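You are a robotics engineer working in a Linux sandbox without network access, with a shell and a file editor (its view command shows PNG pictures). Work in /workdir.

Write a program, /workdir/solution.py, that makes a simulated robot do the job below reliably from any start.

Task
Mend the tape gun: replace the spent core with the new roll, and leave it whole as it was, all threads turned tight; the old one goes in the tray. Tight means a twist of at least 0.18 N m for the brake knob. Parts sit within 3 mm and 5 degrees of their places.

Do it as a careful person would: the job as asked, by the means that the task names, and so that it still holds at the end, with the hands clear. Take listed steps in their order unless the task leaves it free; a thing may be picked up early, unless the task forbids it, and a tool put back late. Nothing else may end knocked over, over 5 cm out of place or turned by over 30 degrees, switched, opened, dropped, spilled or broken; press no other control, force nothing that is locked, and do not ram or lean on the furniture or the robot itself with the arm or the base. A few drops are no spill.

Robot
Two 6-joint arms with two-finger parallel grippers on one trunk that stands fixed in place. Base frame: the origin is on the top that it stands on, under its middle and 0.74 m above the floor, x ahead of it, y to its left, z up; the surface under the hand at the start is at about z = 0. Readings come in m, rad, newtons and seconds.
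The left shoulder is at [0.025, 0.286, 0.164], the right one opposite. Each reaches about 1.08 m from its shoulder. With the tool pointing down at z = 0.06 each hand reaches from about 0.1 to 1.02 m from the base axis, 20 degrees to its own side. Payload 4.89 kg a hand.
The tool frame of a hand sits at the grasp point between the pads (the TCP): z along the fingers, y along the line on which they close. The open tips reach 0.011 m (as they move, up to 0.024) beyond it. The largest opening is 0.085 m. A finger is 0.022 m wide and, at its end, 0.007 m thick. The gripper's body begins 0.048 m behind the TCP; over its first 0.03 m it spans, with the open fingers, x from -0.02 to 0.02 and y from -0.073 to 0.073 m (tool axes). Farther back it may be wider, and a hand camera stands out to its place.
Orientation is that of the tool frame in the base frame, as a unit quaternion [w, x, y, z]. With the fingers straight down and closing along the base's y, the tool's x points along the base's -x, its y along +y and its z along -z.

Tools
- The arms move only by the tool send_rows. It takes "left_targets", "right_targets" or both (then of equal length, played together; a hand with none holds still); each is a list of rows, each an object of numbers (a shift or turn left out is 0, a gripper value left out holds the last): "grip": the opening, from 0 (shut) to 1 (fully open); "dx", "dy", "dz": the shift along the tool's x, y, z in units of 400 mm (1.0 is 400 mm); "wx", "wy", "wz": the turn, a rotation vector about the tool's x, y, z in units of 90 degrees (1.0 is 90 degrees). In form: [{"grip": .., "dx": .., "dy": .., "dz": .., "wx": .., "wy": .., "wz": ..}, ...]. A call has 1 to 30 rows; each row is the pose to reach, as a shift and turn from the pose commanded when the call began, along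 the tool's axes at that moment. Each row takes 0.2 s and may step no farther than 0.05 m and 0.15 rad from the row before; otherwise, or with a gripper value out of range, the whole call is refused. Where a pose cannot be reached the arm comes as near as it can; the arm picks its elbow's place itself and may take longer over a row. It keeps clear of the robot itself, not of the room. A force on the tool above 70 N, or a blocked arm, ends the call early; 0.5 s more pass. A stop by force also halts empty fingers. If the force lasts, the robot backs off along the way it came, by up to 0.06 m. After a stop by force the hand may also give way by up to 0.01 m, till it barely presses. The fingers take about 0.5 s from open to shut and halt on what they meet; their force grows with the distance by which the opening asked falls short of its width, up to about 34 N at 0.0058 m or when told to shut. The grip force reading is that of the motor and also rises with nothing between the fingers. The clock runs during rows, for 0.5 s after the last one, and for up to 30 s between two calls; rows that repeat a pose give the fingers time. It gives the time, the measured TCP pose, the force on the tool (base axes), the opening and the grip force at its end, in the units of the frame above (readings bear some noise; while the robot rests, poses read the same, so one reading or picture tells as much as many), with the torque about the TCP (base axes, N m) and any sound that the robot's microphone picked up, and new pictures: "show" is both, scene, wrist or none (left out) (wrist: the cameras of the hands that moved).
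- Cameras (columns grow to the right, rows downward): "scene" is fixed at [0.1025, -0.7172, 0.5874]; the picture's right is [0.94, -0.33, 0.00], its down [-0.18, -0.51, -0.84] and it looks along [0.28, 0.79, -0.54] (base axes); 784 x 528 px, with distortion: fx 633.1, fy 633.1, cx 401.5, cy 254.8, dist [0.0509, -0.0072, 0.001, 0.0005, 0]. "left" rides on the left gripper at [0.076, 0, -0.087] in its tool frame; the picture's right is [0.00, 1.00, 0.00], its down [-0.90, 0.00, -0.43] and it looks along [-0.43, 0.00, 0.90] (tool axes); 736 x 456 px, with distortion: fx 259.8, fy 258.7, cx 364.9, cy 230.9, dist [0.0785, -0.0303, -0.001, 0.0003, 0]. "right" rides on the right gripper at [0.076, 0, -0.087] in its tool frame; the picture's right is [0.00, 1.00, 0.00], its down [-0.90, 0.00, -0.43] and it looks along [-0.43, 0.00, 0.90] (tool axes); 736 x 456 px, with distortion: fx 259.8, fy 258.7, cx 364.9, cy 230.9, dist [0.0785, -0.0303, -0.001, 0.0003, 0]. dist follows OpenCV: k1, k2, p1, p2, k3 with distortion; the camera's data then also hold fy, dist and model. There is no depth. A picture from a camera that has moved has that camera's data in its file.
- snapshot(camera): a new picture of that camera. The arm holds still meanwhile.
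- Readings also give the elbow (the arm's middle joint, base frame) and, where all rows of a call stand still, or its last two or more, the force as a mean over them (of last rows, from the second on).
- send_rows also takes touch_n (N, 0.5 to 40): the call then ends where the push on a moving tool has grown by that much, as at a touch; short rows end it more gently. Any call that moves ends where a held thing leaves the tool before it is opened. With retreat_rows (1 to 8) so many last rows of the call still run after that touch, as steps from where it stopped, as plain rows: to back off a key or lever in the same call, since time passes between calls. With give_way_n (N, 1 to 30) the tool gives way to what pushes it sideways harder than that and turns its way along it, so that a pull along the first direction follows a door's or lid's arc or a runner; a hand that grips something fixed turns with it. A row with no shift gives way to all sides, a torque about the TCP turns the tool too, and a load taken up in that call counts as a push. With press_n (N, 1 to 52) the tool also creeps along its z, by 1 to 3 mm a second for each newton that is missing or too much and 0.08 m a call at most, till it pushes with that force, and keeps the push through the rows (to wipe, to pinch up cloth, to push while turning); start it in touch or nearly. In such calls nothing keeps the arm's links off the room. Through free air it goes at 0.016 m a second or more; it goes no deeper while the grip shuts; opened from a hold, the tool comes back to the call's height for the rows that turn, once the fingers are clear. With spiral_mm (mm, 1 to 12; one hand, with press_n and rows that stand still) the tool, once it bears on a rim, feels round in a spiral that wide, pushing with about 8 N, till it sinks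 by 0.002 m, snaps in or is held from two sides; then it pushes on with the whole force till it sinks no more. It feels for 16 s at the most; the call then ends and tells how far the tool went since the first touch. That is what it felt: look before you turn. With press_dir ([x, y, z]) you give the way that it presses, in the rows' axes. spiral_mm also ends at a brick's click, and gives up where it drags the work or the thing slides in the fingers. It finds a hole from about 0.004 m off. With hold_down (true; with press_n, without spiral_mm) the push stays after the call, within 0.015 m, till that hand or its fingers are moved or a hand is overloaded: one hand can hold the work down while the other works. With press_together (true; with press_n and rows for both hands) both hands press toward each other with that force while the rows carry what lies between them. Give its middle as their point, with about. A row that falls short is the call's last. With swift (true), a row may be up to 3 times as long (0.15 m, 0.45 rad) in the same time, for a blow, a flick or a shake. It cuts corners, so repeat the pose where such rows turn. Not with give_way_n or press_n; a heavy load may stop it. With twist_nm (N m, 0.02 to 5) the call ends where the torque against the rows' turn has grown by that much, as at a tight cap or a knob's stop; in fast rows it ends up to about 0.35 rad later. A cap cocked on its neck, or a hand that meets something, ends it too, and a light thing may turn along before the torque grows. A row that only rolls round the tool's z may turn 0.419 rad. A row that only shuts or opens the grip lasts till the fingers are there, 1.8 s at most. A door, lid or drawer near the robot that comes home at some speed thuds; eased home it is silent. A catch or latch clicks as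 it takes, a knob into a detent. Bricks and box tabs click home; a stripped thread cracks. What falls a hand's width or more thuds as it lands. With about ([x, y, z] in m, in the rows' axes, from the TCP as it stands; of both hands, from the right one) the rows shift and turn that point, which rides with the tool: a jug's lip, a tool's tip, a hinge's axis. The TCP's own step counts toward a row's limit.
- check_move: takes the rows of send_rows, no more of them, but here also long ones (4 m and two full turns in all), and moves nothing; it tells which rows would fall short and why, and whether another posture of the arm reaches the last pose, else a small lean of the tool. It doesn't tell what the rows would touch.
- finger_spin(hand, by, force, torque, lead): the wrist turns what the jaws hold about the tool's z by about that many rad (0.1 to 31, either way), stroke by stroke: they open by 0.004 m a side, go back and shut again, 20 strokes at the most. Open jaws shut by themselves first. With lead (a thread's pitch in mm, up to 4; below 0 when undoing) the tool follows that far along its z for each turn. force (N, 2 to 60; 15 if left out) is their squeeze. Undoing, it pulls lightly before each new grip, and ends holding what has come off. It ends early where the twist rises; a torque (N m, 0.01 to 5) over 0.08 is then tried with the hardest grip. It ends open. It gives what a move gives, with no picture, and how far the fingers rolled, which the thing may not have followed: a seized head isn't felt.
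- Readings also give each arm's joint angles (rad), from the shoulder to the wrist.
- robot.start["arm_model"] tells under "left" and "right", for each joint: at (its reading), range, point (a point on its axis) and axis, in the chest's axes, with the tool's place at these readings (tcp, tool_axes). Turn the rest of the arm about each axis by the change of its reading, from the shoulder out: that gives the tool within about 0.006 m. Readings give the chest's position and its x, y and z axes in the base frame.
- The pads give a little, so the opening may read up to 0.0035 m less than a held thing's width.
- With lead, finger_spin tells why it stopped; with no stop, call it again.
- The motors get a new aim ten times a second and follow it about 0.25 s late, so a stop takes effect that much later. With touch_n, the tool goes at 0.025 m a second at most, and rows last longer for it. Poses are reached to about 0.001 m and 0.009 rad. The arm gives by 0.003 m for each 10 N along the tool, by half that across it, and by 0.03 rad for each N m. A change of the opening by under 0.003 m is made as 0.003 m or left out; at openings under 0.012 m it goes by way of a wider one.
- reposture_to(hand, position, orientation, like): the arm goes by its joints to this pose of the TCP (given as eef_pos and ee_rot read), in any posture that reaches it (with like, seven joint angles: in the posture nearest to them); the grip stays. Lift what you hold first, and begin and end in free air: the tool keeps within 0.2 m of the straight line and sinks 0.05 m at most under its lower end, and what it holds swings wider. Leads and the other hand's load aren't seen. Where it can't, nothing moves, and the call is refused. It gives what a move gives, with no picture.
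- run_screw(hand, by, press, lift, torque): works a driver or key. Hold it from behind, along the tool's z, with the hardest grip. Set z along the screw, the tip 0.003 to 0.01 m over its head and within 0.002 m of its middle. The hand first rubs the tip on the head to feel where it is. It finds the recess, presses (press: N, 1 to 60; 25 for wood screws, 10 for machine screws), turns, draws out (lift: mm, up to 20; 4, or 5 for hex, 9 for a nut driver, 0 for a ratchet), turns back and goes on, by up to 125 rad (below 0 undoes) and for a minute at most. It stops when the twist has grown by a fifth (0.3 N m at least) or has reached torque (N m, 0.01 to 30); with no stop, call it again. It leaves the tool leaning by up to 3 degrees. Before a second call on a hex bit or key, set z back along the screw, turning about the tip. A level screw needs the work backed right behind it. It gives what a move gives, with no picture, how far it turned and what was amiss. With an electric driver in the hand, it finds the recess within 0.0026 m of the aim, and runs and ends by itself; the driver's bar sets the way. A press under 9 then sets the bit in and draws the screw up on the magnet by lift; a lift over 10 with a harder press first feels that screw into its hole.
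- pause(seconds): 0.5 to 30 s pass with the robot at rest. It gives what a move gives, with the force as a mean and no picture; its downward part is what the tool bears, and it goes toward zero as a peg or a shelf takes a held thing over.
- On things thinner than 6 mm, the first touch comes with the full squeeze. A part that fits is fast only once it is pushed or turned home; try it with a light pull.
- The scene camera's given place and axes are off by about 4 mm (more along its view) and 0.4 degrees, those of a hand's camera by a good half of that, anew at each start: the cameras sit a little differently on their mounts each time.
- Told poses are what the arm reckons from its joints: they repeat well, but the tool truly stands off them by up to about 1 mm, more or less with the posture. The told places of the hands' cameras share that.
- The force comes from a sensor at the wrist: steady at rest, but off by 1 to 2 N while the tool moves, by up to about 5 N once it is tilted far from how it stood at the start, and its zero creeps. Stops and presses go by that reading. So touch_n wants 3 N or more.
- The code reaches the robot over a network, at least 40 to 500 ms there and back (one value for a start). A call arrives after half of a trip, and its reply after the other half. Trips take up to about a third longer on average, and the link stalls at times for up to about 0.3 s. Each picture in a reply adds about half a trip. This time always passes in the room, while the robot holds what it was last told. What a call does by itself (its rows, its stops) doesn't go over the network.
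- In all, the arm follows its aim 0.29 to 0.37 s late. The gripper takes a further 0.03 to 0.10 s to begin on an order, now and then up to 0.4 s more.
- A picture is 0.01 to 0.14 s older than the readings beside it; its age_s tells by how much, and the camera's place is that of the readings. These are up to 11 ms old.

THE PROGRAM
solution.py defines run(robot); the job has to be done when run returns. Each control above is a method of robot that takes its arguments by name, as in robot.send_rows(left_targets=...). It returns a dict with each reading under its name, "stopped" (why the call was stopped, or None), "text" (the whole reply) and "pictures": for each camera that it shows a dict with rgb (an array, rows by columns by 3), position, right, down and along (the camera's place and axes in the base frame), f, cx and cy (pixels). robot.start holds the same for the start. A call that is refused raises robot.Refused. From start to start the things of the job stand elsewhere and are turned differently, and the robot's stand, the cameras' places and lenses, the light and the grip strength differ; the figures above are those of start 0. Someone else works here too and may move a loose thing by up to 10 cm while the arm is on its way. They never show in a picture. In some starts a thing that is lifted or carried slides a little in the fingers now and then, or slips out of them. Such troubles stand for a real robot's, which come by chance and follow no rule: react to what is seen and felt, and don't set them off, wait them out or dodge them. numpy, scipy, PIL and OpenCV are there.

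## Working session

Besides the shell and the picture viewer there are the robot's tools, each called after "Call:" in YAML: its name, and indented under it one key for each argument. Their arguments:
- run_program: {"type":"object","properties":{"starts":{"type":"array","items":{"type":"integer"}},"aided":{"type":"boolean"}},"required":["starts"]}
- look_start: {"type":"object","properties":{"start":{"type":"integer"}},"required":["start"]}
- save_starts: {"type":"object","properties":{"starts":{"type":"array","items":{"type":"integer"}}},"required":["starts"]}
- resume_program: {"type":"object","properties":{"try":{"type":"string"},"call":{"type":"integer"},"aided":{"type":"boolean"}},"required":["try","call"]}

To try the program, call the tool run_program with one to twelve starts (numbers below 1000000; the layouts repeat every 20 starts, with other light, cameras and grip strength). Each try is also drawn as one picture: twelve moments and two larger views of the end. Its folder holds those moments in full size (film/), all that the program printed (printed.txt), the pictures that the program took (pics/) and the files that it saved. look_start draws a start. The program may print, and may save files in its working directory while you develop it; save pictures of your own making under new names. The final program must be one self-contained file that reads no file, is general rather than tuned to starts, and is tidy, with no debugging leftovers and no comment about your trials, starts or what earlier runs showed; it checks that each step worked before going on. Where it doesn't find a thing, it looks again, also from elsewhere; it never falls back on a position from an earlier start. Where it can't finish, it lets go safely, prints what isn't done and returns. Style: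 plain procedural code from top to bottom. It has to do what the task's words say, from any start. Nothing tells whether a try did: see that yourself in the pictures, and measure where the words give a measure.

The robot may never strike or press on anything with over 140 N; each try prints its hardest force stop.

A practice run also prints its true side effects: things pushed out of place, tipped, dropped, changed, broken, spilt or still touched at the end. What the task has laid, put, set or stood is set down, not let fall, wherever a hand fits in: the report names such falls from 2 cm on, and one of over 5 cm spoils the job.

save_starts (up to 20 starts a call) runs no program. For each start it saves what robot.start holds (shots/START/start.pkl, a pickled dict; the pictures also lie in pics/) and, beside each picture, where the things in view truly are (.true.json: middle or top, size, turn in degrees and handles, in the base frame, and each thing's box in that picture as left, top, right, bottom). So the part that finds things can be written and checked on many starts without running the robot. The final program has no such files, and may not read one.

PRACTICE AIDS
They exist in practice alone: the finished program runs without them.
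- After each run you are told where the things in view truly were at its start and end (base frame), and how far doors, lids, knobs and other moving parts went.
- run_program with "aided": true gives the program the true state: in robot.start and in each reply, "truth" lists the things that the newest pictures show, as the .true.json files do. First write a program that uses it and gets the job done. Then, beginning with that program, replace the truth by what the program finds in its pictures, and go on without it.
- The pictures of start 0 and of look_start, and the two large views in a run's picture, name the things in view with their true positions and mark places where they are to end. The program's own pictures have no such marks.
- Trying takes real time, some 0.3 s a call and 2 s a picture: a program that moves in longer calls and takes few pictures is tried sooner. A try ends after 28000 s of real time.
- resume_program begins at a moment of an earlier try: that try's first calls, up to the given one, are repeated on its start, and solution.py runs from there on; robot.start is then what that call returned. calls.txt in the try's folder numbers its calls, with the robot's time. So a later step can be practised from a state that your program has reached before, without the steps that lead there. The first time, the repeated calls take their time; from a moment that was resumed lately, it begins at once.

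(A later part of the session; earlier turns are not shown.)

View /workdir/pics/m_all.png

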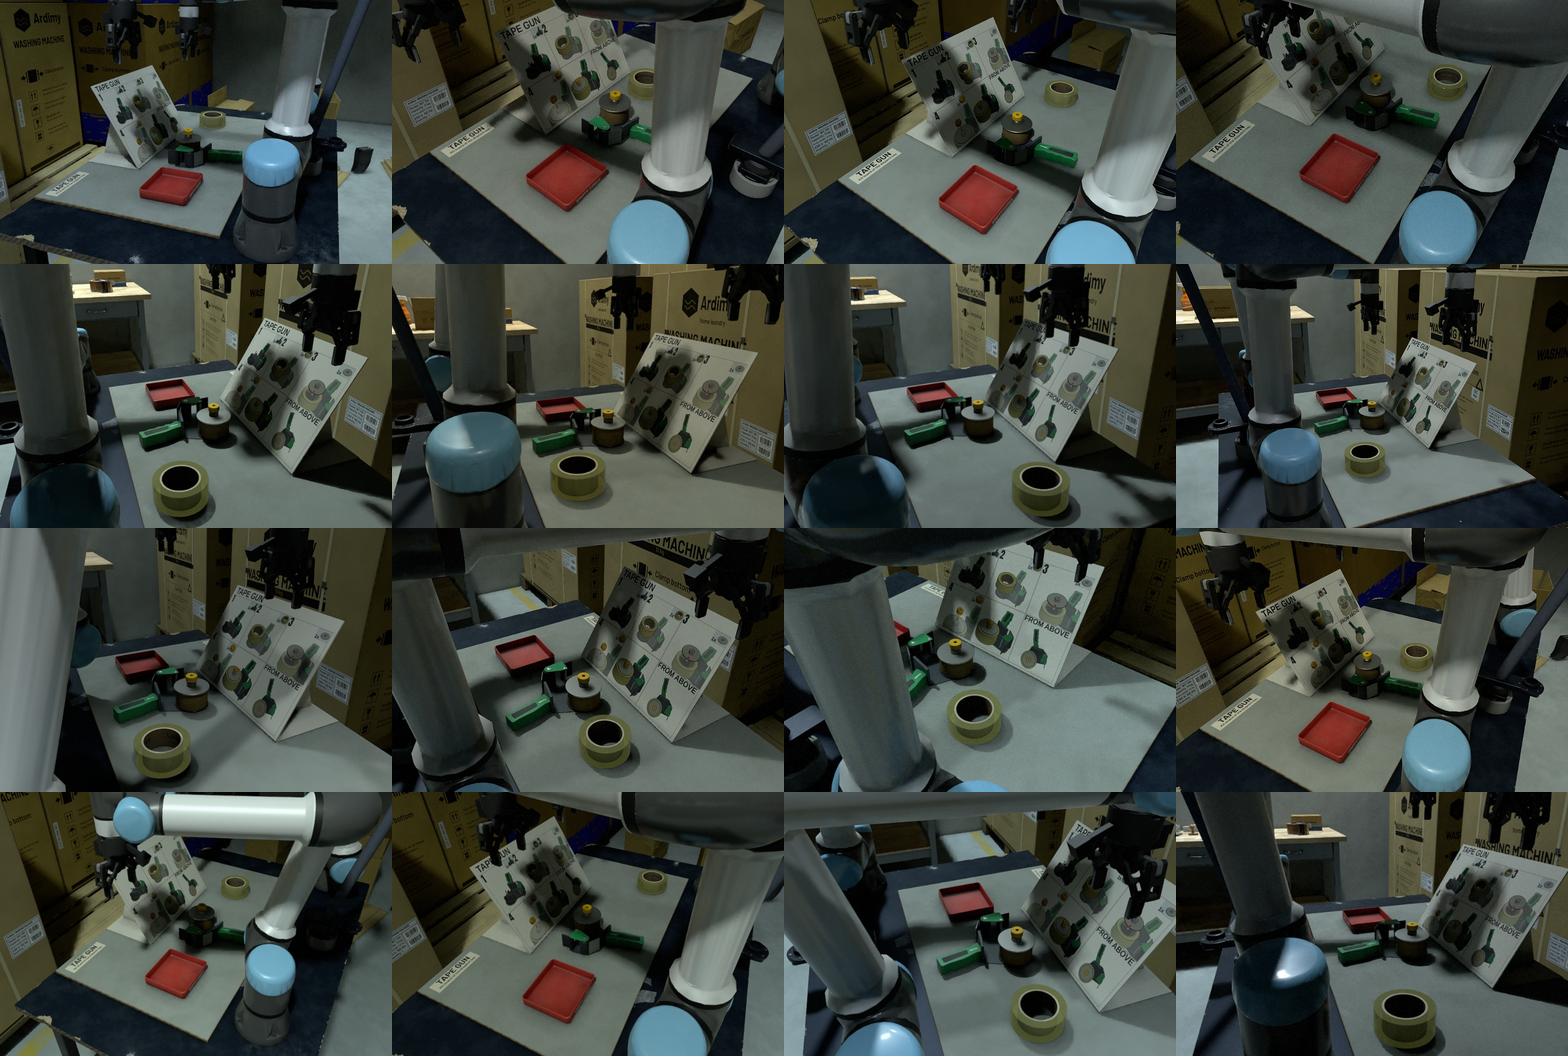

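View /workdir/pics/z0.png

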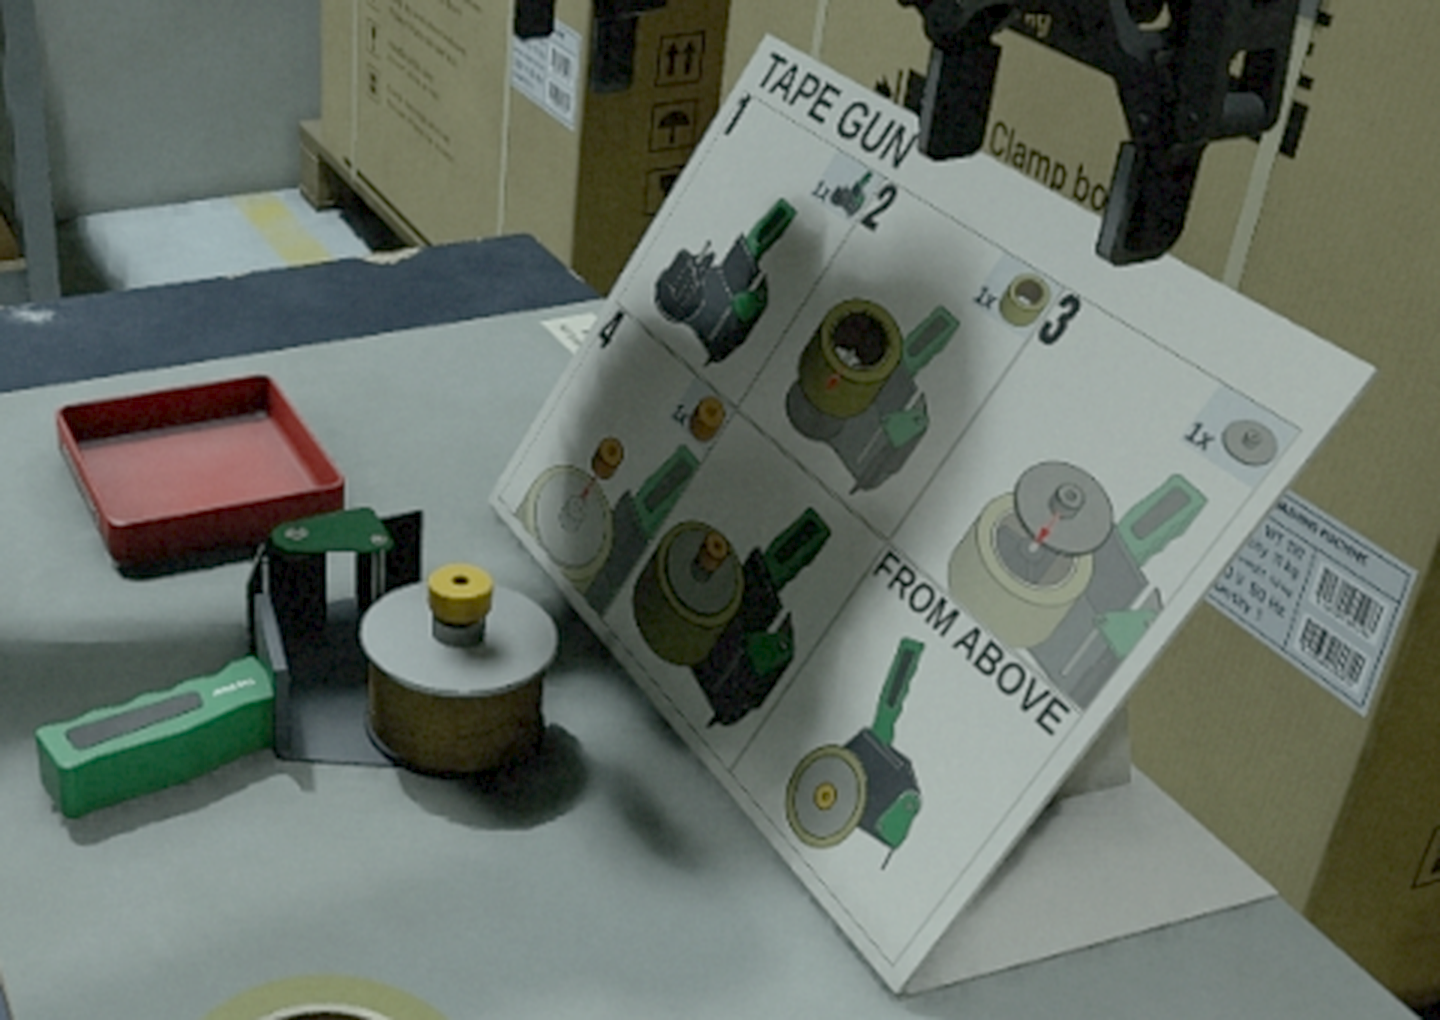

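```bash
mkdir -p /workdir/dev; cd /workdir; cat > dev/base.py <<'EOF'
import numpy as np, cv2, pickle
from scipy.spatial.transform import Rotation as Rot
np.set_printoptions(precision=4, suppress=True, linewidth=160)
S = {}
def upd(r):
    S.update({k: v for k, v in r.items()})
    return r
def pose(h):
    q = S[h + '_ee_rot']
    return np.array(S[h + '_eef_pos'], float), Rot.from_quat([q[1], q[2], q[3], q[0]]).as_matrix()
def down(yaw=0.0, tilt=0.0):
    R0 = np.array([[-1., 0, 0], [0, 1, 0], [0, 0, -1]])
    return Rot.from_euler('z', yaw, degrees=True).as_matrix() @ R0 @ Rot.from_euler('y', tilt, degrees=True).as_matrix()
def rows_to(h, p, R=None, grip=None, step=0.04, astep=0.13, nmin=1):
    p0, R0 = pose(h)
    d = R0.T @ (np.array(p) - p0)
    w = np.zeros(3) if R is None else Rot.from_matrix(R0.T @ R).as_rotvec()
    n = int(max(nmin, np.ceil(np.linalg.norm(d) / step), np.ceil(np.linalg.norm(w) / astep)))
    rows = []
    for i in range(1, n + 1):
        a, b = d * i / n / 0.4, w * i / n / (np.pi / 2)
        r = dict(dx=a[0], dy=a[1], dz=a[2], wx=b[0], wy=b[1], wz=b[2])
        if grip is not None: r['grip'] = grip
        rows.append({k: float(v) for k, v in r.items()})
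    return rows
def rep(tag, h):
    p, R = pose(h)
    print(f"[{S['clock']:.1f}] {tag} {h} p={p} yaw={np.degrees(np.arctan2(-R[1,0],-R[0,0])):.1f} F={S[h+'_wrist_force']} T={S[h+'_wrist_torque']} w={S[h+'_grip_width']} gf={S[h+'_gripper_force']} stop={S['stopped']}")
def extra():
    L=[l for l in S['text'].split('\n') if not l.startswith(('left_','right_','chest','clock'))]
    if L: print('    >>',' | '.join(L))
def move(robot, h, p, R=None, grip=None, step=0.04, astep=0.13, nmin=1, hold=0, **kw):
    rows = rows_to(h, p, R, grip, step, astep, nmin)
    rows += [rows[-1]] * hold
    r = upd(robot.send_rows(**{h + '_targets': rows}, **kw))
    rep('move', h); extra()
    return r
def grip(robot, h, g, n=1):
    r = upd(robot.send_rows(**{h + '_targets': [dict(grip=g)] * n}))
    rep('grip', h); extra()
    return r
def snap(robot, cam):
    r = robot.snapshot(camera=cam)
    return r['pictures'][cam]
def truth(name, r=None):
    for t in (r or S)['truth']:
        if t['name'] == name: return t
EOF
cat > dev/e1.py <<'EOF'
def run(robot):
    upd(robot.start)
    print(robot.start['truth'])
    k = np.array(truth('brake knob')['centre'])
    print(dir(robot))
    move(robot, 'left', [0.40, 0.35, 0.35], down(0))
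    move(robot, 'right', [0.35, -0.1, 0.35], down(0, -25), show='wrist')
    move(robot, 'right', [0.40, k[1], 0.2], down(0, -25), show='wrist')
    move(robot, 'right', [k[0], k[1], 0.14], down(0), show='wrist')
    move(robot, 'right', [k[0], k[1], 0.115], down(0), show='wrist')
    move(robot, 'right', [k[0], k[1], 0.2], down(0))
    move(robot, 'right', [k[0], k[1]-0.06, 0.13], down(90, 30), show='wrist')
    r=robot.snapshot(camera='scene'); print(r.keys())
EOF
cat dev/base.py dev/e1.py > solution.py
```

```text
(no output)
```

Call:
run_program:
  starts: [0]
  aided: true

```text
start 0: the program ran to its end; ended at 13 s after 8 calls; force stops 0; side effects: none; picture: runs/002_start0/film.png
truly, at the start (base frame, m): new roll middle [0.256, -0.267, 0.033], turned 105.0 degrees; keeper disc middle [0.407, -0.03, 0.071], turned 80.0 degrees; brake knob middle [0.407, -0.03, 0.087], turned 80.0 degrees; spent core middle [0.407, -0.03, 0.04], turned 80.0 degrees; reload scrap top [0.352, 0.24, 0.013], turned -90.0 degrees; leaflet middle [0.603, -0.05, 0.142], turned -90.0 degrees; tray middle [0.352, 0.24, 0.024], turned -90.0 degrees; green tape gun middle [0.335, 0.021, 0.05], turned 80.0 degrees; tape gun kit board middle [0.432, -0.05, 0.005], turned -90.0 degrees
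truly, at the end (base frame, m): new roll middle [0.256, -0.267, 0.033], turned 105.0 degrees; keeper disc middle [0.407, -0.03, 0.071], turned 80.0 degrees; brake knob middle [0.407, -0.03, 0.087], turned 80.0 degrees; spent core middle [0.407, -0.03, 0.04], turned 80.0 degrees; reload scrap top [0.352, 0.24, 0.013], turned -90.0 degrees; tape gun kit board middle [0.432, -0.05, 0.005], turned -90.0 degrees; green tape gun middle [0.335, 0.021, 0.05], turned 80.0 degrees; leaflet middle [0.603, -0.05, 0.142], turned -90.0 degrees; tray middle [0.352, 0.24, 0.024], turned -90.0 degrees
p', 'top': [0.352, 0.24, 0.013], 'size': [0.144, 0.134], 'yaw': -90.0}, {'name': 'leaflet', 'centre': [0.603, -0.05, 0.142], 'size': [0.42, 0.193, 0.265], 'yaw': -90.0, 'tilt': 0, 'foot_top_z': [0.009, 0.274]}, {'name': 'tray', 'centre': [0.352, 0.24, 0.024], 'size': [0.15, 0.14, 0.03], 'yaw': -90.0, 'tilt': 0, 'foot_top_z': [0.009, 0.039]}, {'name': 'green tape gun', 'centre': [0.335, 0.021, 0.05], 'size': [0.165, 0.248, 0.082], 'yaw': 80.0, 'tilt': 0, 'foot_top_z': [0.009, 0.091]}, {'name': 'tape gun kit board', 'centre': [0.432, -0.05, 0.005], 'size': [0.9, 0.54, 0.009], 'yaw': -90.0, 'tilt': 0, 'foot_top_z': [0.0, 0.009]}]
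['Refused', '__class__', '__delattr__', '__dict__', '__dir__', '__doc__', '__eq__', '__firstlineno__', '__format__', '__ge__', '__getattr__', '__getattribute__', '__getstate__', '__gt__', '__hash__', '__init__', '__init_subclass__', '__le__', '__lt__', '__module__', '__ne__', '__new__', '__reduce__', '__reduce_ex__', '__repr__', '__setattr__', '__sizeof__', '__static_attributes__', '__str__', '__subclasshook__', '__weakref__', '_answer', '_n', 'start']
[2.2] move left p=[0.3999 0.3497 0.3498] yaw=0.1 F=[0.7, -0.7, 0.1] T=[0.09, 0.09, -0.02] w=0.0852 gf=0.1 stop=None
    >> left joints allow a turn about the tool's z of: [2.793, -3.142]
[4.2] move right p=[ 0.3493 -0.1002  0.3496] yaw=0.1 F=[-0.1, 0.9, -0.3] T=[-0.11, 0.0, -0.04] w=0.0852 gf=0.1 stop=None
    >> right joints allow a turn about the tool's z of: [2.443, -3.665]
[6.0] move right p=[ 0.4004 -0.0294  0.2006] yaw=-0.2 F=[-0.2, 0.6, -0.3] T=[-0.04, -0.03, -0.02] w=0.0852 gf=0.1 stop=None
    >> right joints allow a turn about the tool's z of: [2.269, -3.665]
[7.6] move right p=[ 0.4069 -0.0299  0.14  ] yaw=-0.0 F=[-0.2, -0.1, 0.5] T=[0.02, -0.04, 0.02] w=0.0852 gf=0.1 stop=None
    >> right joints allow a turn about the tool's z of: [2.443, -3.491]
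[8.6] move right p=[ 0.407  -0.0302  0.1149] yaw=-0.1 F=[0.0, 0.3, 0.6] T=[-0.04, 0.0, 0.02] w=0.0852 gf=0.0 stop=None
    >> right joints allow a turn about the tool's z of: [2.443, -3.491]
[10.0] move right p=[ 0.4068 -0.0298  0.1996] yaw=-0.1 F=[-0.2, 0.0, -0.2] T=[0.0, -0.04, -0.01] w=0.0852 gf=0.1 stop=None
    >> right joints allow a turn about the tool's z of: [2.443, -3.491]
[13.3] move right p=[ 0.4076 -0.0898  0.1307] yaw=90.2 F=[0.5, 0.6, 0.5] T=[0.0, 0.06, -0.03] w=0.0852 gf=0.0 stop=None
    >> right joints allow a turn about the tool's z of: [3.84, -2.094]
dict_keys(['stopped', 'text', 'taken', 'truth', 'pictures'])
```

```bash
cd /workdir; ls -R runs/002_start0 | head -60; cat runs/002_start0/calls.txt
```

```text
runs/002_start0:
calls.txt
film
film.png
pics
printed.txt
solution.py

runs/002_start0/film:
00_0s.png
01_0s.png
02_6s.png
03_6s.png
04_6s.png
05_13s.png
06_13s.png
07_13s.png
08_13s.png
09_13s.png
10_13s.png
11_13s.png

runs/002_start0/pics:
000_left.json
000_left.png
000_right.json
000_right.png
000_scene.json
000_scene.png
002_right.json
002_right.png
003_right.json
003_right.png
005_right.json
005_right.png
006_right.json
006_right.png
008_right.json
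008_right.png
010_scene.json
010_scene.png
1 2.2 s send_rows
2 4.2 s send_rows
3 6.0 s send_rows
4 7.6 s send_rows
5 8.6 s send_rows
6 10.0 s send_rows
7 13.3 s send_rows
8 13.4 s snapshot
```

```bash
cd /workdir; cat > dev/mont.py <<'EOF'
import sys, numpy as np
from PIL import Image, ImageDraw
# usage: mont.py out cols scale gamma crop(l,t,r,b or -) files...
out, cols, sc, g, crop = sys.argv[1], int(sys.argv[2]), float(sys.argv[3]), float(sys.argv[4]), sys.argv[5]
ims = []
for f in sys.argv[6:]:
    im = Image.open(f).convert('RGB')
    if crop != '-': im = im.crop(tuple(int(v) for v in crop.split(',')))
    im = im.resize((int(im.width*sc), int(im.height*sc)), Image.LANCZOS)
    im = Image.fromarray(((np.asarray(im)/255.)**g*255).astype('uint8'))
    ImageDraw.Draw(im).text((2,2), '/'.join(f.split('/')[-3:]).replace('/pics/',' '), fill=(255,0,255))
    ims.append(im)
w, h = max(i.width for i in ims), max(i.height for i in ims)
M = Image.new('RGB', (w*cols, h*((len(ims)+cols-1)//cols)))
for i, im in enumerate(ims): M.paste(im, ((i%cols)*w, (i//cols)*h))
M.save(out); print(M.size)
EOF
python3 dev/mont.py pics/a.png 2 1 0.7 - runs/002_start0/pics/00{2,3,6,8}_right.png
```

```text
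(1472, 912)
```

View /workdir/pics/a.png

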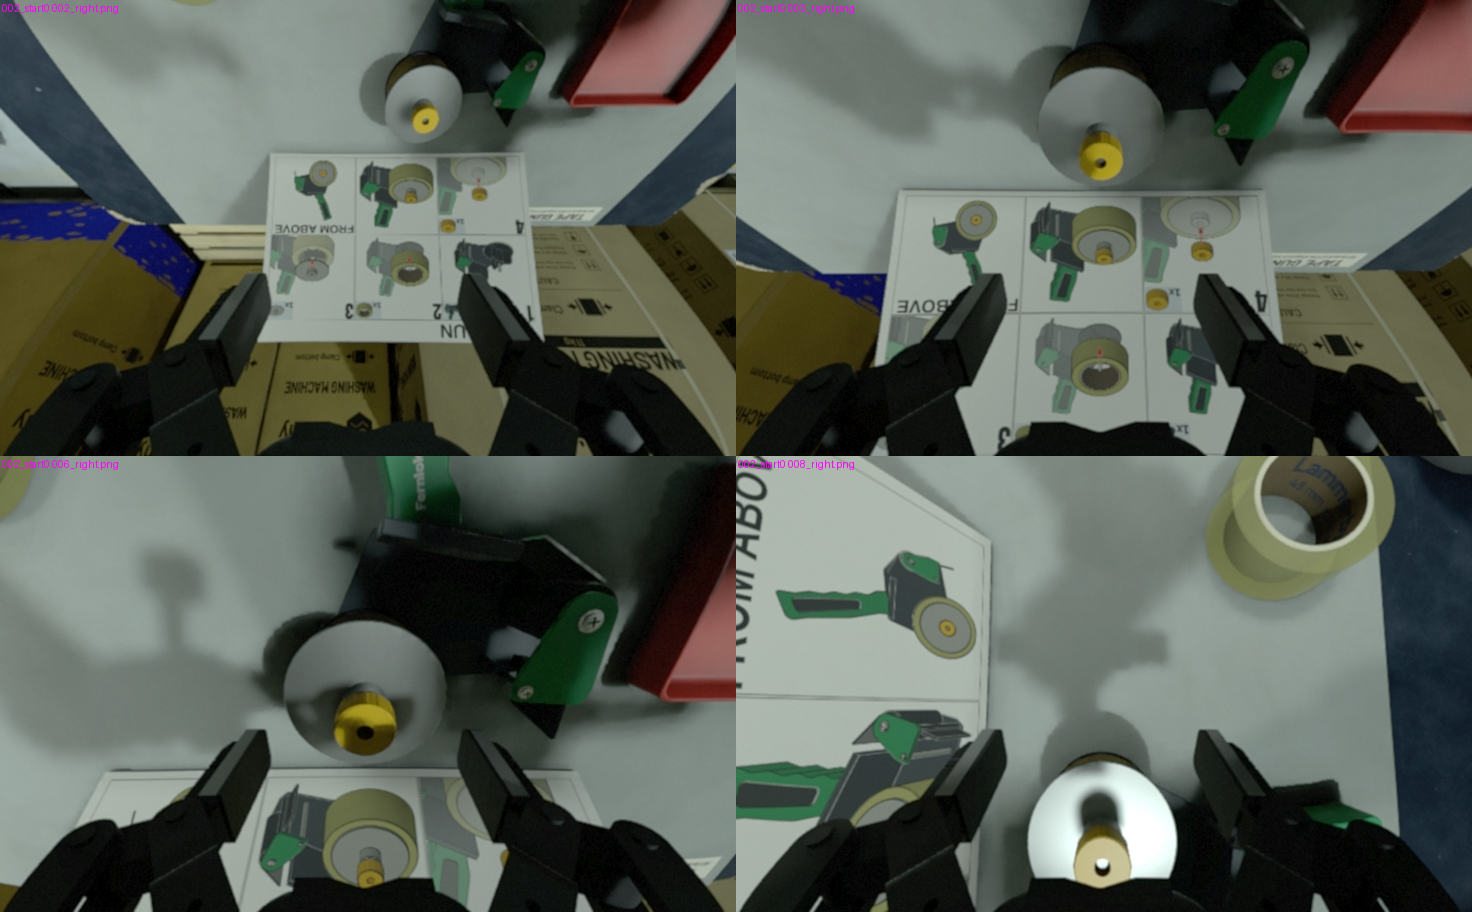

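```bash
cd /workdir; cat > dev/e2.py <<'EOF'
def tr(robot, names):
    r=robot.snapshot(camera='scene')
    for t in r['truth']:
        if t['name'] in names: print('   T', t)
def run(robot):
    upd(robot.start)
    k = np.array(truth('brake knob')['centre'])
    move(robot, 'left', [0.40, 0.35, 0.35], down(0))
    move(robot, 'right', [k[0]-0.05, k[1], 0.25], down(0, 25), show='wrist')
    move(robot, 'right', [k[0], k[1], 0.14], down(0), grip=0.55)
    move(robot, 'right', [k[0], k[1], 0.105], down(0), show='wrist', touch_n=8)
    grip(robot, 'right', 0.0)
    robot.snapshot(camera='right')
    for i in range(4):
        upd(robot.finger_spin(hand='right', by=-12.0, force=30, lead=-1.0)); rep('spin','right'); extra()
        tr(robot, ['brake knob','green tape gun'])
        robot.snapshot(camera='right')
        if S['right_gripper_force']>3: break
EOF
cat dev/base.py dev/e2.py > solution.py
```

```text
(no output)
```

Call:
run_program:
  starts: [0]
  aided: true

```text
start 0: the program ran to its end; ended at 214 s after 18 calls; force stops 0; side effects: reload knob is still touched; picture: runs/003_start0/film.png
truly, at the start (base frame, m): new roll middle [0.256, -0.267, 0.033], turned 105.0 degrees; keeper disc middle [0.407, -0.03, 0.071], turned 80.0 degrees; brake knob middle [0.407, -0.03, 0.087], turned 80.0 degrees; spent core middle [0.407, -0.03, 0.04], turned 80.0 degrees; reload scrap top [0.352, 0.24, 0.013], turned -90.0 degrees; leaflet middle [0.603, -0.05, 0.142], turned -90.0 degrees; tray middle [0.352, 0.24, 0.024], turned -90.0 degrees; green tape gun middle [0.335, 0.021, 0.05], turned 80.0 degrees; tape gun kit board middle [0.432, -0.05, 0.005], turned -90.0 degrees
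truly, at the end (base frame, m): new roll middle [0.256, -0.267, 0.033], turned 105.0 degrees; keeper disc middle [0.41, -0.031, 0.071], turned 80.0 degrees; brake knob middle [0.409, -0.032, 0.1], turned -107.0 degrees; spent core middle [0.41, -0.031, 0.04], turned 80.0 degrees; reload scrap top [0.352, 0.24, 0.013], turned -90.0 degrees; tape gun kit board middle [0.432, -0.05, 0.005], turned -90.0 degrees; green tape gun middle [0.338, 0.021, 0.05], turned 80.0 degrees; leaflet middle [0.603, -0.05, 0.142], turned -90.0 degrees; tray middle [0.352, 0.24, 0.024], turned -90.0 degrees
[ 0.4069 -0.0301  0.1407] yaw=-0.1 F=[0.1, 0.3, 0.3] T=[-0.03, 0.01, 0.0] w=0.0472 gf=0.1 stop=None
    >> right joints allow a turn about the tool's z of: [2.443, -3.491]
[8.5] move right p=[ 0.407  -0.03    0.1046] yaw=-0.1 F=[-0.1, 0.2, 0.7] T=[-0.04, -0.02, 0.01] w=0.0472 gf=0.0 stop=None
    >> right joints allow a turn about the tool's z of: [2.443, -3.491]
[10.3] grip right p=[ 0.4072 -0.0299  0.1048] yaw=0.3 F=[0.2, -0.1, 0.7] T=[0.05, -0.01, 0.02] w=0.0296 gf=33.9 stop=None
    >> right joints allow a turn about the tool's z of: [2.443, -3.491]
[64.4] spin right p=[ 0.4078 -0.0302  0.1086] yaw=147.2 F=[0.0, 0.5, 0.1] T=[-0.09, -0.01, -0.01] w=0.044 gf=0.2 stop=None
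    >> fingers rolled: -12.008 | strokes: 5
   T {'name': 'brake knob', 'centre': [0.408, -0.03, 0.09], 'size': [0.03, 0.029, 0.018], 'yaw': 45.0, 'tilt': 0, 'foot_top_z': [0.081, 0.099]}
   T {'name': 'green tape gun', 'centre': [0.335, 0.021, 0.05], 'size': [0.165, 0.248, 0.082], 'yaw': 81.0, 'tilt': 0, 'foot_top_z': [0.009, 0.091]}
[129.3] spin right p=[ 0.4087 -0.0306  0.1135] yaw=114.2 F=[-0.2, 0.0, -0.1] T=[-0.01, -0.03, -0.01] w=0.0436 gf=0.0 stop=None
    >> fingers rolled: -12.008 | strokes: 5
   T {'name': 'brake knob', 'centre': [0.41, -0.03, 0.092], 'size': [0.03, 0.029, 0.018], 'yaw': 7.0, 'tilt': 0, 'foot_top_z': [0.083, 0.101]}
   T {'name': 'green tape gun', 'centre': [0.337, 0.02, 0.05], 'size': [0.165, 0.248, 0.082], 'yaw': 81.0, 'tilt': 0, 'foot_top_z': [0.009, 0.091]}
[193.4] spin right p=[ 0.4091 -0.0303  0.1169] yaw=81.1 F=[0.1, 0.3, 0.2] T=[-0.04, 0.0, 0.0] w=0.0436 gf=0.0 stop=None
    >> fingers rolled: -12.008 | strokes: 5
   T {'name': 'brake knob', 'centre': [0.41, -0.031, 0.095], 'size': [0.03, 0.029, 0.018], 'yaw': -27.0, 'tilt': 0, 'foot_top_z': [0.086, 0.104]}
   T {'name': 'green tape gun', 'centre': [0.338, 0.021, 0.05], 'size': [0.165, 0.248, 0.082], 'yaw': 80.0, 'tilt': 0, 'foot_top_z': [0.009, 0.091]}
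[213.4] spin right p=[ 0.4095 -0.0307  0.1224] yaw=-179.2 F=[-0.3, 0.0, -0.4] T=[0.0, -0.04, 0.0] w=0.0284 gf=34.1 stop=it has come off its thread and is still held
    >> fingers rolled: -4.887 | strokes: 3 | stopped: it has come off its thread and is still held
   T {'name': 'brake knob', 'centre': [0.409, -0.032, 0.1], 'size': [0.03, 0.029, 0.018], 'yaw': -107.0, 'tilt': 0, 'foot_top_z': [0.091, 0.109]}
   T {'name': 'green tape gun', 'centre': [0.338, 0.021, 0.05], 'size': [0.165, 0.248, 0.082], 'yaw': 80.0, 'tilt': 0, 'foot_top_z': [0.009, 0.091]}
```

```bash
cd /workdir; cat > dev/e3.py <<'EOF'
def tr(robot, names):
    r=robot.snapshot(camera='scene')
    for t in r['truth']:
        if t['name'] in names: print('   T', t)
    return r
def run(robot):
    upd(robot.start)
    print(robot.start.keys())
    upd(robot.pause(seconds=0.5))
    p,R=pose('right')
    move(robot,'right',p+[0,0,0.05],R, show='wrist')
    k=np.array([0.41,-0.031,0])
    move(robot,'right',[0.40,-0.20,0.17],down(-90))
    move(robot,'right',[0.40,-0.20,0.06],down(0))
    move(robot,'right',[0.40,-0.20,0.02],down(0),touch_n=4, show='wrist')
    grip(robot,'right',0.6)
    move(robot,'right',[0.40,-0.20,0.15],down(0), show='wrist')
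    move(robot,'right',[k[0],k[1],0.13],down(0), show='wrist')
    move(robot,'right',[k[0],k[1],0.092],down(0),touch_n=5, show='wrist')
    grip(robot,'right',0.0)
    move(robot,'right',[k[0],k[1],0.14],down(0), show='wrist', step=0.01)
    tr(robot,['keeper disc','brake knob'])
    move(robot,'right',[0.40,-0.30,0.14],down(0), show='wrist')
    move(robot,'right',[0.40,-0.30,0.06],down(0))
    move(robot,'right',[0.40,-0.30,0.02],down(0),touch_n=4, show='wrist')
    grip(robot,'right',0.6)
    move(robot,'right',[0.40,-0.30,0.15],down(0), show='wrist', grip=1)
    move(robot,'right',[k[0]+0.03,k[1],0.14],down(0,25), show='wrist')
    move(robot,'right',[k[0]+0.076,k[1],0.14],down(0,0), show='wrist')
    move(robot,'right',[k[0],k[1],0.11],down(0,0), show='wrist')
    tr(robot,['keeper disc','brake knob','spent core'])
EOF
cat dev/base.py dev/e3.py > solution.py
```

```text
(no output)
```

Call:
resume_program:
  try: "003_start0"
  call: 18
  aided: true

```text
start 0: the program ran to its end; ended at 235 s after 21 calls; force stops 0; side effects: none; picture: runs/004_start0/film.png
truly, at the start (base frame, m): new roll middle [0.256, -0.267, 0.033], turned 105.0 degrees; keeper disc middle [0.407, -0.03, 0.071], turned 80.0 degrees; brake knob middle [0.407, -0.03, 0.087], turned 80.0 degrees; spent core middle [0.407, -0.03, 0.04], turned 80.0 degrees; reload scrap top [0.352, 0.24, 0.013], turned -90.0 degrees; leaflet middle [0.603, -0.05, 0.142], turned -90.0 degrees; tray middle [0.352, 0.24, 0.024], turned -90.0 degrees; green tape gun middle [0.335, 0.021, 0.05], turned 80.0 degrees; tape gun kit board middle [0.432, -0.05, 0.005], turned -90.0 degrees
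truly, at the end (base frame, m): new roll middle [0.256, -0.267, 0.033], turned 105.0 degrees; keeper disc middle [0.41, -0.031, 0.071], turned 80.0 degrees; brake knob middle [0.402, -0.126, 0.018], turned 67.0 degrees; spent core middle [0.41, -0.031, 0.04], turned 80.0 degrees; reload scrap top [0.352, 0.24, 0.013], turned -90.0 degrees; tape gun kit board middle [0.432, -0.05, 0.005], turned -90.0 degrees; green tape gun middle [0.338, 0.021, 0.05], turned 80.0 degrees; leaflet middle [0.603, -0.05, 0.142], turned -90.0 degrees; tray middle [0.352, 0.24, 0.024], turned -90.0 degrees
m can: row 1 (row 1: joint 6 at its end (1 is at the shoulder); short by 0.012 m and 0.122 rad) | right joints allow a turn about the tool's z of: [6.109, 0.0]
[228.7] move right p=[ 0.4028 -0.0701  0.17  ] yaw=-154.1 F=[0.3, 0.0, 0.2] T=[0.0, 0.03, 0.0] w=0.0 gf=24.6 stop=None
    >> right hand out of reach, approached as far as the arm can: row 1 (row 1: joint 6 at its end (1 is at the shoulder); short by 0.013 m and 0.122 rad) | right joints allow a turn about the tool's z of: [6.109, 0.0]
[230.1] grip right p=[ 0.4028 -0.0701  0.17  ] yaw=-154.1 F=[0.3, 0.2, 0.3] T=[-0.01, 0.02, 0.01] w=0.0516 gf=0.1 stop=None
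    >> right joints allow a turn about the tool's z of: [6.109, 0.0]
[231.8] move right p=[ 0.4019 -0.0698  0.17  ] yaw=-154.1 F=[0.0, 0.0, 0.1] T=[0.02, -0.03, 0.01] w=0.0852 gf=0.1 stop=None
    >> right hand out of reach, approached as far as the arm can: row 1 (row 1: joint 6 at its end (1 is at the shoulder); short by 0.011 m and 0.122 rad) | right joints allow a turn about the tool's z of: [6.109, 0.0]
[232.8] move right p=[ 0.402  -0.0693  0.1701] yaw=-153.8 F=[0.6, -0.2, -0.2] T=[0.03, 0.08, 0.0] w=0.0852 gf=0.1 stop=None
    >> right hand out of reach, approached as far as the arm can: row 1 (row 1: joint 6 at its end (1 is at the shoulder); short by 0.003 m and 0.122 rad) | right joints allow a turn about the tool's z of: [6.109, 0.0]
[233.7] move right p=[ 0.401  -0.0684  0.1698] yaw=-153.8 F=[0.4, 0.0, -0.1] T=[0.01, 0.04, 0.01] w=0.0852 gf=0.1 stop=None
    >> right hand out of reach, approached as far as the arm can: row 1 (row 1: joint 6 at its end (1 is at the shoulder); short by 0.005 m and 0.122 rad) | right joints allow a turn about the tool's z of: [6.109, 0.0]
[234.7] move right p=[ 0.4014 -0.0673  0.1691] yaw=-153.8 F=[0.4, 0.0, 0.1] T=[0.0, 0.04, 0.0] w=0.0852 gf=0.0 stop=None
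    >> right hand out of reach, approached as far as the arm can: row 1 (row 1: joint 6 at its end (1 is at the shoulder); short by 0.003 m and 0.122 rad) | right joints allow a turn about the tool's z of: [6.109, 0.0]
   T {'name': 'keeper disc', 'centre': [0.41, -0.031, 0.071], 'size': [0.094, 0.094, 0.015], 'yaw': 80.0, 'tilt': 0, 'foot_top_z': [0.064, 0.079]}
   T {'name': 'brake knob', 'centre': [0.402, -0.126, 0.018], 'size': [0.03, 0.029, 0.018], 'yaw': 67.0, 'tilt': 180, 'foot_top_z': [0.009, 0.027]}
   T {'name': 'spent core', 'centre': [0.41, -0.031, 0.04], 'size': [0.085, 0.085, 0.048], 'yaw': 80.0, 'tilt': 0, 'foot_top_z': [0.016, 0.064]}
```

```bash
cd /workdir; ls runs
```

```text
002_start0
003_start0
004_start0
```

```bash
cd /workdir; cut -c1-260 runs/004_start0/printed.txt | head -20; ls runs/004_start0/pics; grep -n "angles" -r runs/004_start0/printed.txt | head -3
```

```text
dict_keys(['stopped', 'text', 'clock', 'left_eef_pos', 'left_ee_rot', 'left_wrist_force', 'left_wrist_torque', 'left_grip_width', 'left_gripper_force', 'left_joint angles', 'left_elbow', 'right_eef_pos', 'right_ee_rot', 'right_wrist_force', 'right_wrist_torque
[215.9] move right p=[ 0.4095 -0.031   0.1723] yaw=-179.2 F=[0.4, 0.2, -0.6] T=[-0.04, 0.06, 0.0] w=0.0284 gf=0.3 stop=None
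    >> right joints allow a turn about the tool's z of: [5.585, -0.349]
[217.4] move right p=[ 0.4066 -0.0752  0.1723] yaw=-155.8 F=[0.1, 0.5, 0.1] T=[-0.06, 0.01, 0.0] w=0.0284 gf=33.7 stop=None
    >> right hand out of reach, approached as far as the arm can: row 4 (row 4: joint 6 at its end (1 is at the shoulder); short by 0.012 m and 0.105 rad) | right joints allow a turn about the tool's z of: [6.109, 0.0]
[218.4] move right p=[ 0.4061 -0.0749  0.1721] yaw=-155.8 F=[0.4, 0.4, 0.4] T=[-0.06, 0.04, 0.0] w=0.0284 gf=33.8 stop=None
    >> right hand out of reach, approached as far as the arm can: row 1 (row 1: joint 6 at its end (1 is at the shoulder); short by 0.008 m and 0.122 rad) | right joints allow a turn about the tool's z of: [6.109, 0.0]
[219.3] move right p=[ 0.406  -0.0749  0.1712] yaw=-155.4 F=[-0.1, -0.2, 0.1] T=[0.03, -0.01, 0.0] w=0.0284 gf=33.5 stop=None
    >> right hand out of reach, approached as far as the arm can: row 1 (row 1: joint 6 at its end (1 is at the shoulder); short by 0.009 m and 0.122 rad) | right joints allow a turn about the tool's z of: [6.109, 0.0]
[220.5] grip right p=[ 0.406  -0.0748  0.1712] yaw=-155.4 F=[-0.4, -0.1, 0.2] T=[0.01, -0.06, 0.0] w=0.0508 gf=0.0 stop=None
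    >> right joints allow a turn about the tool's z of: [6.109, 0.0]
[221.4] move right p=[ 0.4055 -0.0734  0.1712] yaw=-155.4 F=[-0.1, -0.2, 0.1] T=[0.03, -0.02, 0.0] w=0.0508 gf=0.1 stop=None
    >> right hand out of reach, approached as far as the arm can: row 1 (row 1: joint 6 at its end (1 is at the shoulder); short by 0.007 m and 0.122 rad) | right joints allow a turn about the tool's z of: [6.109, 0.0]
[222.4] move right p=[ 0.4049 -0.0734  0.1712] yaw=-155.0 F=[0.3, 0.0, 0.3] T=[0.01, 0.02, 0.01] w=0.0508 gf=0.0 stop=None
    >> right hand out of reach, approached as far as the arm can: row 1 (row 1: joint 6 at its end (1 is at the shoulder); short by 0.002 m and 0.122 rad) | right joints allow a turn about the tool's z of: [6.109, 0.0]
[223.4] move right p=[ 0.4042 -0.072   0.1711] yaw=-155.0 F=[0.3, -0.1, 0.3] T=[0.02, 0.04, 0.01] w=0.0508 gf=0.1 stop=None
    >> right hand out of reach, approached as far as the arm can: row 1 (row 1: joint 6 at its end (1 is at the shoulder); short by 0.004 m and 0.122 rad) | right joints allow a turn about the tool's z of: [6.109, 0.0]
[224.8] grip right p=[ 0.4042 -0.072   0.1711] yaw=-154.7 F=[0.0, 0.1, 0.4] T=[-0.01, -0.01, 0.0] w=0.0 gf=23.7 stop=None
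    >> right joints allow a turn about the tool's z of: [6.109, 0.0]
[225.7] move right p=[ 0.4039 -0.0707  0.1711] yaw=-154.6 F=[0.4, -0.1, 0.3] T=[0.02, 0.04, 0.01] w=0.0 gf=24.5 stop=None
024_right.json
024_right.png
026_right.json
026_right.png
029_right.json
029_right.png
031_right.json
031_right.png
032_right.json
032_right.png
033_right.json
033_right.png
036_right.json
036_right.png
037_scene.json
037_scene.png
038_right.json
038_right.png
040_right.json
040_right.png
042_right.json
042_right.png
043_right.json
043_right.png
044_right.json
044_right.png
045_right.json
045_right.png
046_scene.json
046_scene.png
1:dict_keys(['stopped', 'text', 'clock', 'left_eef_pos', 'left_ee_rot', 'left_wrist_force', 'left_wrist_torque', 'left_grip_width', 'left_gripper_force', 'left_joint angles', 'left_elbow', 'right_eef_pos', 'right_ee_rot', 'right_wrist_force', 'right_wrist_torque', 'right_grip_width', 'right_gripper_force', 'right_joint angles', 'right_elbow', 'chest position', 'chest axes', 'taken', 'truth', 'pictures', 'arm_model'])
```

```bash
cd /workdir; cat > dev/base.py <<'EOF'
import numpy as np, cv2, pickle
from scipy.spatial.transform import Rotation as Rot
np.set_printoptions(precision=4, suppress=True, linewidth=160)
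S = {}
def upd(r):
    S.update({k: v for k, v in r.items()})
    return r
def pose(h):
    q = S[h + '_ee_rot']
    return np.array(S[h + '_eef_pos'], float), Rot.from_quat([q[1], q[2], q[3], q[0]]).as_matrix()
R0_ = np.array([[-1., 0, 0], [0, 1, 0], [0, 0, -1]])
def ori(a):
    return Rot.from_euler('ZYX', a, degrees=True).as_matrix() @ R0_
def angles(h):
    a = Rot.from_matrix(pose(h)[1] @ R0_).as_euler('ZYX', degrees=True)
    q = S[h + '_joint angles']
    est = np.degrees(q[0] - q[6]) * (1 if h == 'right' else -1)
    a[0] += 360 * round((est - a[0]) / 360)
    return a
def rep(tag, h):
    p, R = pose(h)
    print(f"[{S['clock']:.1f}] {tag} {h[0]} p={p} a={angles(h).round(1)} F={S[h+'_wrist_force']} T={S[h+'_wrist_torque']} w={S[h+'_grip_width']} gf={S[h+'_gripper_force']}" + (f" stop={S['stopped']}" if S['stopped'] else ''))
def extra():
    L=[l for l in S['text'].split('\n') if not l.startswith(('left_','right_','chest','clock','left joints allow','right joints allow'))]
    if L: print('    >>',' | '.join(L))
def move(robot, h, p, yaw=None, tilt=0, roll=0, grip=None, step=0.04, astep=7.5, nmin=1, hold=0, **kw):
    p0, R0 = pose(h); a0 = angles(h)
    p = np.array(p, float)
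    a1 = a0 if yaw is None else np.array([yaw, tilt, roll], float)
    n = int(max(nmin, np.ceil(np.linalg.norm(p - p0) / step), np.ceil(np.linalg.norm(a1 - a0) / astep)))
    if n > 22 and np.linalg.norm(a1 - a0) > 150 or n > 30:
        am = (a0 + a1) / 2
        move(robot, h, (p + p0) / 2, *am, grip=grip, step=step, astep=astep)
        return move(robot, h, p, *a1, grip=grip, step=step, astep=astep, hold=hold, **kw)
    rows = []
    for i in range(1, n + 1):
        d = R0.T @ (p - p0) * i / n / 0.4
        w = Rot.from_matrix(R0.T @ ori(a0 + (a1 - a0) * i / n)).as_rotvec() / (np.pi / 2)
        r = dict(zip(('dx', 'dy', 'dz', 'wx', 'wy', 'wz'), map(float, (*d, *w))))
        if grip is not None: r['grip'] = grip
        rows.append(r)
    rows += [rows[-1]] * hold
    r = upd(robot.send_rows(**{h + '_targets': rows}, **kw))
    rep('move', h); extra()
    return r
def grip(robot, h, g, n=1):
    r = upd(robot.send_rows(**{h + '_targets': [dict(grip=g)] * n}))
    rep('grip', h); extra()
    return r
def snap(robot, cam):
    r = robot.snapshot(camera=cam)
    return r['pictures'][cam]
def truth(name, r=None):
    for t in (r or S)['truth']:
        if t['name'] == name: return t
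def tr(robot, names, cam='scene'):
    r=robot.snapshot(camera=cam)
    for t in r['truth']:
        if any(n in t['name'] for n in names): print('   T', t['name'], t['centre'], t['yaw'], t['tilt'], t['foot_top_z'])
    return r
EOF
cat > dev/e3.py <<'EOF'
def run(robot):
    upd(robot.start)
    p,R=pose('right')
    move(robot,'right',p+[0,0,0.05], show='wrist')
    k=np.array([0.41,-0.031,0])
    move(robot,'right',[0.40,-0.20,0.17],0)
    move(robot,'right',[0.40,-0.20,0.06],0)
    move(robot,'right',[0.40,-0.20,0.02],0,touch_n=4, show='wrist')
    grip(robot,'right',0.6)
    move(robot,'right',[0.40,-0.20,0.15],0, show='wrist')
    move(robot,'right',[k[0],k[1],0.13],0, show='wrist')
    move(robot,'right',[k[0],k[1],0.092],0,touch_n=5, show='wrist')
    grip(robot,'right',0.0)
    move(robot,'right',[k[0],k[1],0.14],0, show='wrist', step=0.01)
    tr(robot,['keeper disc','brake knob'])
    move(robot,'right',[0.40,-0.30,0.14],0, show='wrist')
    move(robot,'right',[0.40,-0.30,0.06],0)
    move(robot,'right',[0.40,-0.30,0.02],0,touch_n=4, show='wrist')
    grip(robot,'right',0.6)
    move(robot,'right',[0.40,-0.30,0.15],0, show='wrist', grip=1)
    move(robot,'right',[k[0]+0.03,k[1],0.14],0,-25, show='wrist')
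    move(robot,'right',[k[0]+0.06,k[1],0.14],0,0, show='wrist')
    move(robot,'right',[k[0],k[1],0.11],0,0, show='wrist')
    tr(robot,['keeper disc','brake knob','spent core'])
EOF
cat dev/base.py dev/e3.py > solution.py
```

```text
(no output)
```

Call:
resume_program:
  try: "003_start0"
  call: 18
  aided: true

```text
start 0: the program ran to its end; ended at 248 s after 21 calls; force stops 0; side effects: none; picture: runs/005_start0/film.png
truly, at the start (base frame, m): new roll middle [0.256, -0.267, 0.033], turned 105.0 degrees; keeper disc middle [0.407, -0.03, 0.071], turned 80.0 degrees; brake knob middle [0.407, -0.03, 0.087], turned 80.0 degrees; spent core middle [0.407, -0.03, 0.04], turned 80.0 degrees; reload scrap top [0.352, 0.24, 0.013], turned -90.0 degrees; leaflet middle [0.603, -0.05, 0.142], turned -90.0 degrees; tray middle [0.352, 0.24, 0.024], turned -90.0 degrees; green tape gun middle [0.335, 0.021, 0.05], turned 80.0 degrees; tape gun kit board middle [0.432, -0.05, 0.005], turned -90.0 degrees
truly, at the end (base frame, m): new roll middle [0.256, -0.267, 0.033], turned 105.0 degrees; keeper disc middle [0.404, -0.231, 0.029], turned 69.0 degrees; brake knob middle [0.401, -0.201, 0.02], turned 71.0 degrees; spent core middle [0.41, -0.031, 0.04], turned 80.0 degrees; reload scrap top [0.352, 0.24, 0.013], turned -90.0 degrees; tape gun kit board middle [0.432, -0.05, 0.005], turned -90.0 degrees; green tape gun middle [0.338, 0.021, 0.05], turned 80.0 degrees; leaflet middle [0.603, -0.05, 0.142], turned -90.0 degrees; tray middle [0.352, 0.24, 0.024], turned -90.0 degrees

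[226.3] grip r p=[ 0.4004 -0.1995  0.0327] a=[ 0.2 -0.2  0.1] F=[-0.1, 0.0, 0.4] T=[0.01, -0.03, 0.02] w=0.0516 gf=0.0
[227.6] move r p=[ 0.4001 -0.2006  0.1499] a=[0.2 0.2 0.3] F=[0.0, 0.2, -0.3] T=[-0.04, 0.01, 0.0] w=0.0516 gf=0.0
[229.4] move r p=[ 0.4111 -0.0309  0.1291] a=[-0.2  0.3 -0.5] F=[0.3, -0.1, 0.1] T=[0.01, 0.02, 0.0] w=0.0516 gf=0.0
[231.7] move r p=[ 0.41   -0.0314  0.0925] a=[-0.2  0.1  0.2] F=[-0.2, -0.1, 0.4] T=[0.02, -0.03, 0.01] w=0.0512 gf=0.0
[232.8] grip r p=[ 0.4101 -0.0314  0.0927] a=[-0.  -0.2  0.1] F=[-0.2, 0.1, 0.5] T=[-0.01, -0.04, 0.01] w=0.0256 gf=33.3
[234.6] move r p=[ 0.4102 -0.0308  0.1391] a=[-0.  -0.2  0.1] F=[0.4, 0.4, -0.7] T=[-0.06, 0.04, -0.01] w=0.0256 gf=33.2
   T keeper disc [0.41, -0.031, 0.118] 80.0 0 [0.11, 0.125]
   T brake knob [0.402, -0.2, 0.018] 72.0 0 [0.009, 0.027]
[236.8] move r p=[ 0.4012 -0.2691  0.1402] a=[ 0.1 -0.   0.2] F=[0.4, 0.3, 0.0] T=[-0.06, 0.06, 0.0] w=0.0 gf=25.7 stop=stopped in row 7 (right hand): the held thing left the tool; the commanded pose is now the measured one
    >> stopped in row 7 (right hand): the held thing left the tool; the commanded pose is now the measured one
[238.2] move r p=[ 0.3999 -0.3003  0.0605] a=[0.1 0.2 0.1] F=[0.1, 0.3, 0.4] T=[-0.04, 0.01, 0.01] w=0.0 gf=25.5
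[240.3] move r p=[ 0.3997 -0.3     0.0326] a=[0.1 0.1 0. ] F=[0.3, 0.0, 1.3] T=[0.0, 0.0, 0.01] w=0.0 gf=23.9 stop=stopped in row 2 (right hand): the force on the tool changed by as much as was asked; the commanded pose now lies on the row's line, as far along as the tool got
    >> stopped in row 2 (right hand): the force on the tool changed by as much as was asked; the commanded pose now lies on the row's line, as far along as the tool got
[241.5] grip r p=[ 0.3995 -0.3     0.0325] a=[ 0.1 -0.3 -0.2] F=[0.0, -0.1, 0.3] T=[0.02, -0.01, 0.01] w=0.0508 gf=0.0
[242.9] move r p=[ 0.4007 -0.3001  0.1499] a=[0.1 0.  0. ] F=[0.2, 0.0, -0.3] T=[0.0, 0.01, 0.0] w=0.0852 gf=0.1
[245.1] move r p=[ 0.4412 -0.0307  0.1407] a=[ -0.4 -24.7  -0.1] F=[0.0, 0.4, -0.4] T=[-0.04, -0.02, -0.02] w=0.0852 gf=0.0
[246.7] move r p=[ 0.4705 -0.0312  0.14  ] a=[0.  0.  0.2] F=[-0.2, 0.1, 0.3] T=[-0.03, -0.03, 0.01] w=0.0852 gf=0.1
[248.0] move r p=[ 0.4102 -0.0316  0.1096] a=[-0.1 -0.1  0.2] F=[0.6, 0.2, 0.1] T=[-0.03, 0.09, 0.0] w=0.0852 gf=0.0
   T keeper disc [0.404, -0.231, 0.029] 69.0 16 [0.005, 0.053]
   T brake knob [0.401, -0.201, 0.02] 71.0 15 [0.006, 0.034]
   T spent core [0.41, -0.031, 0.04] 80.0 0 [0.016, 0.064]
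```

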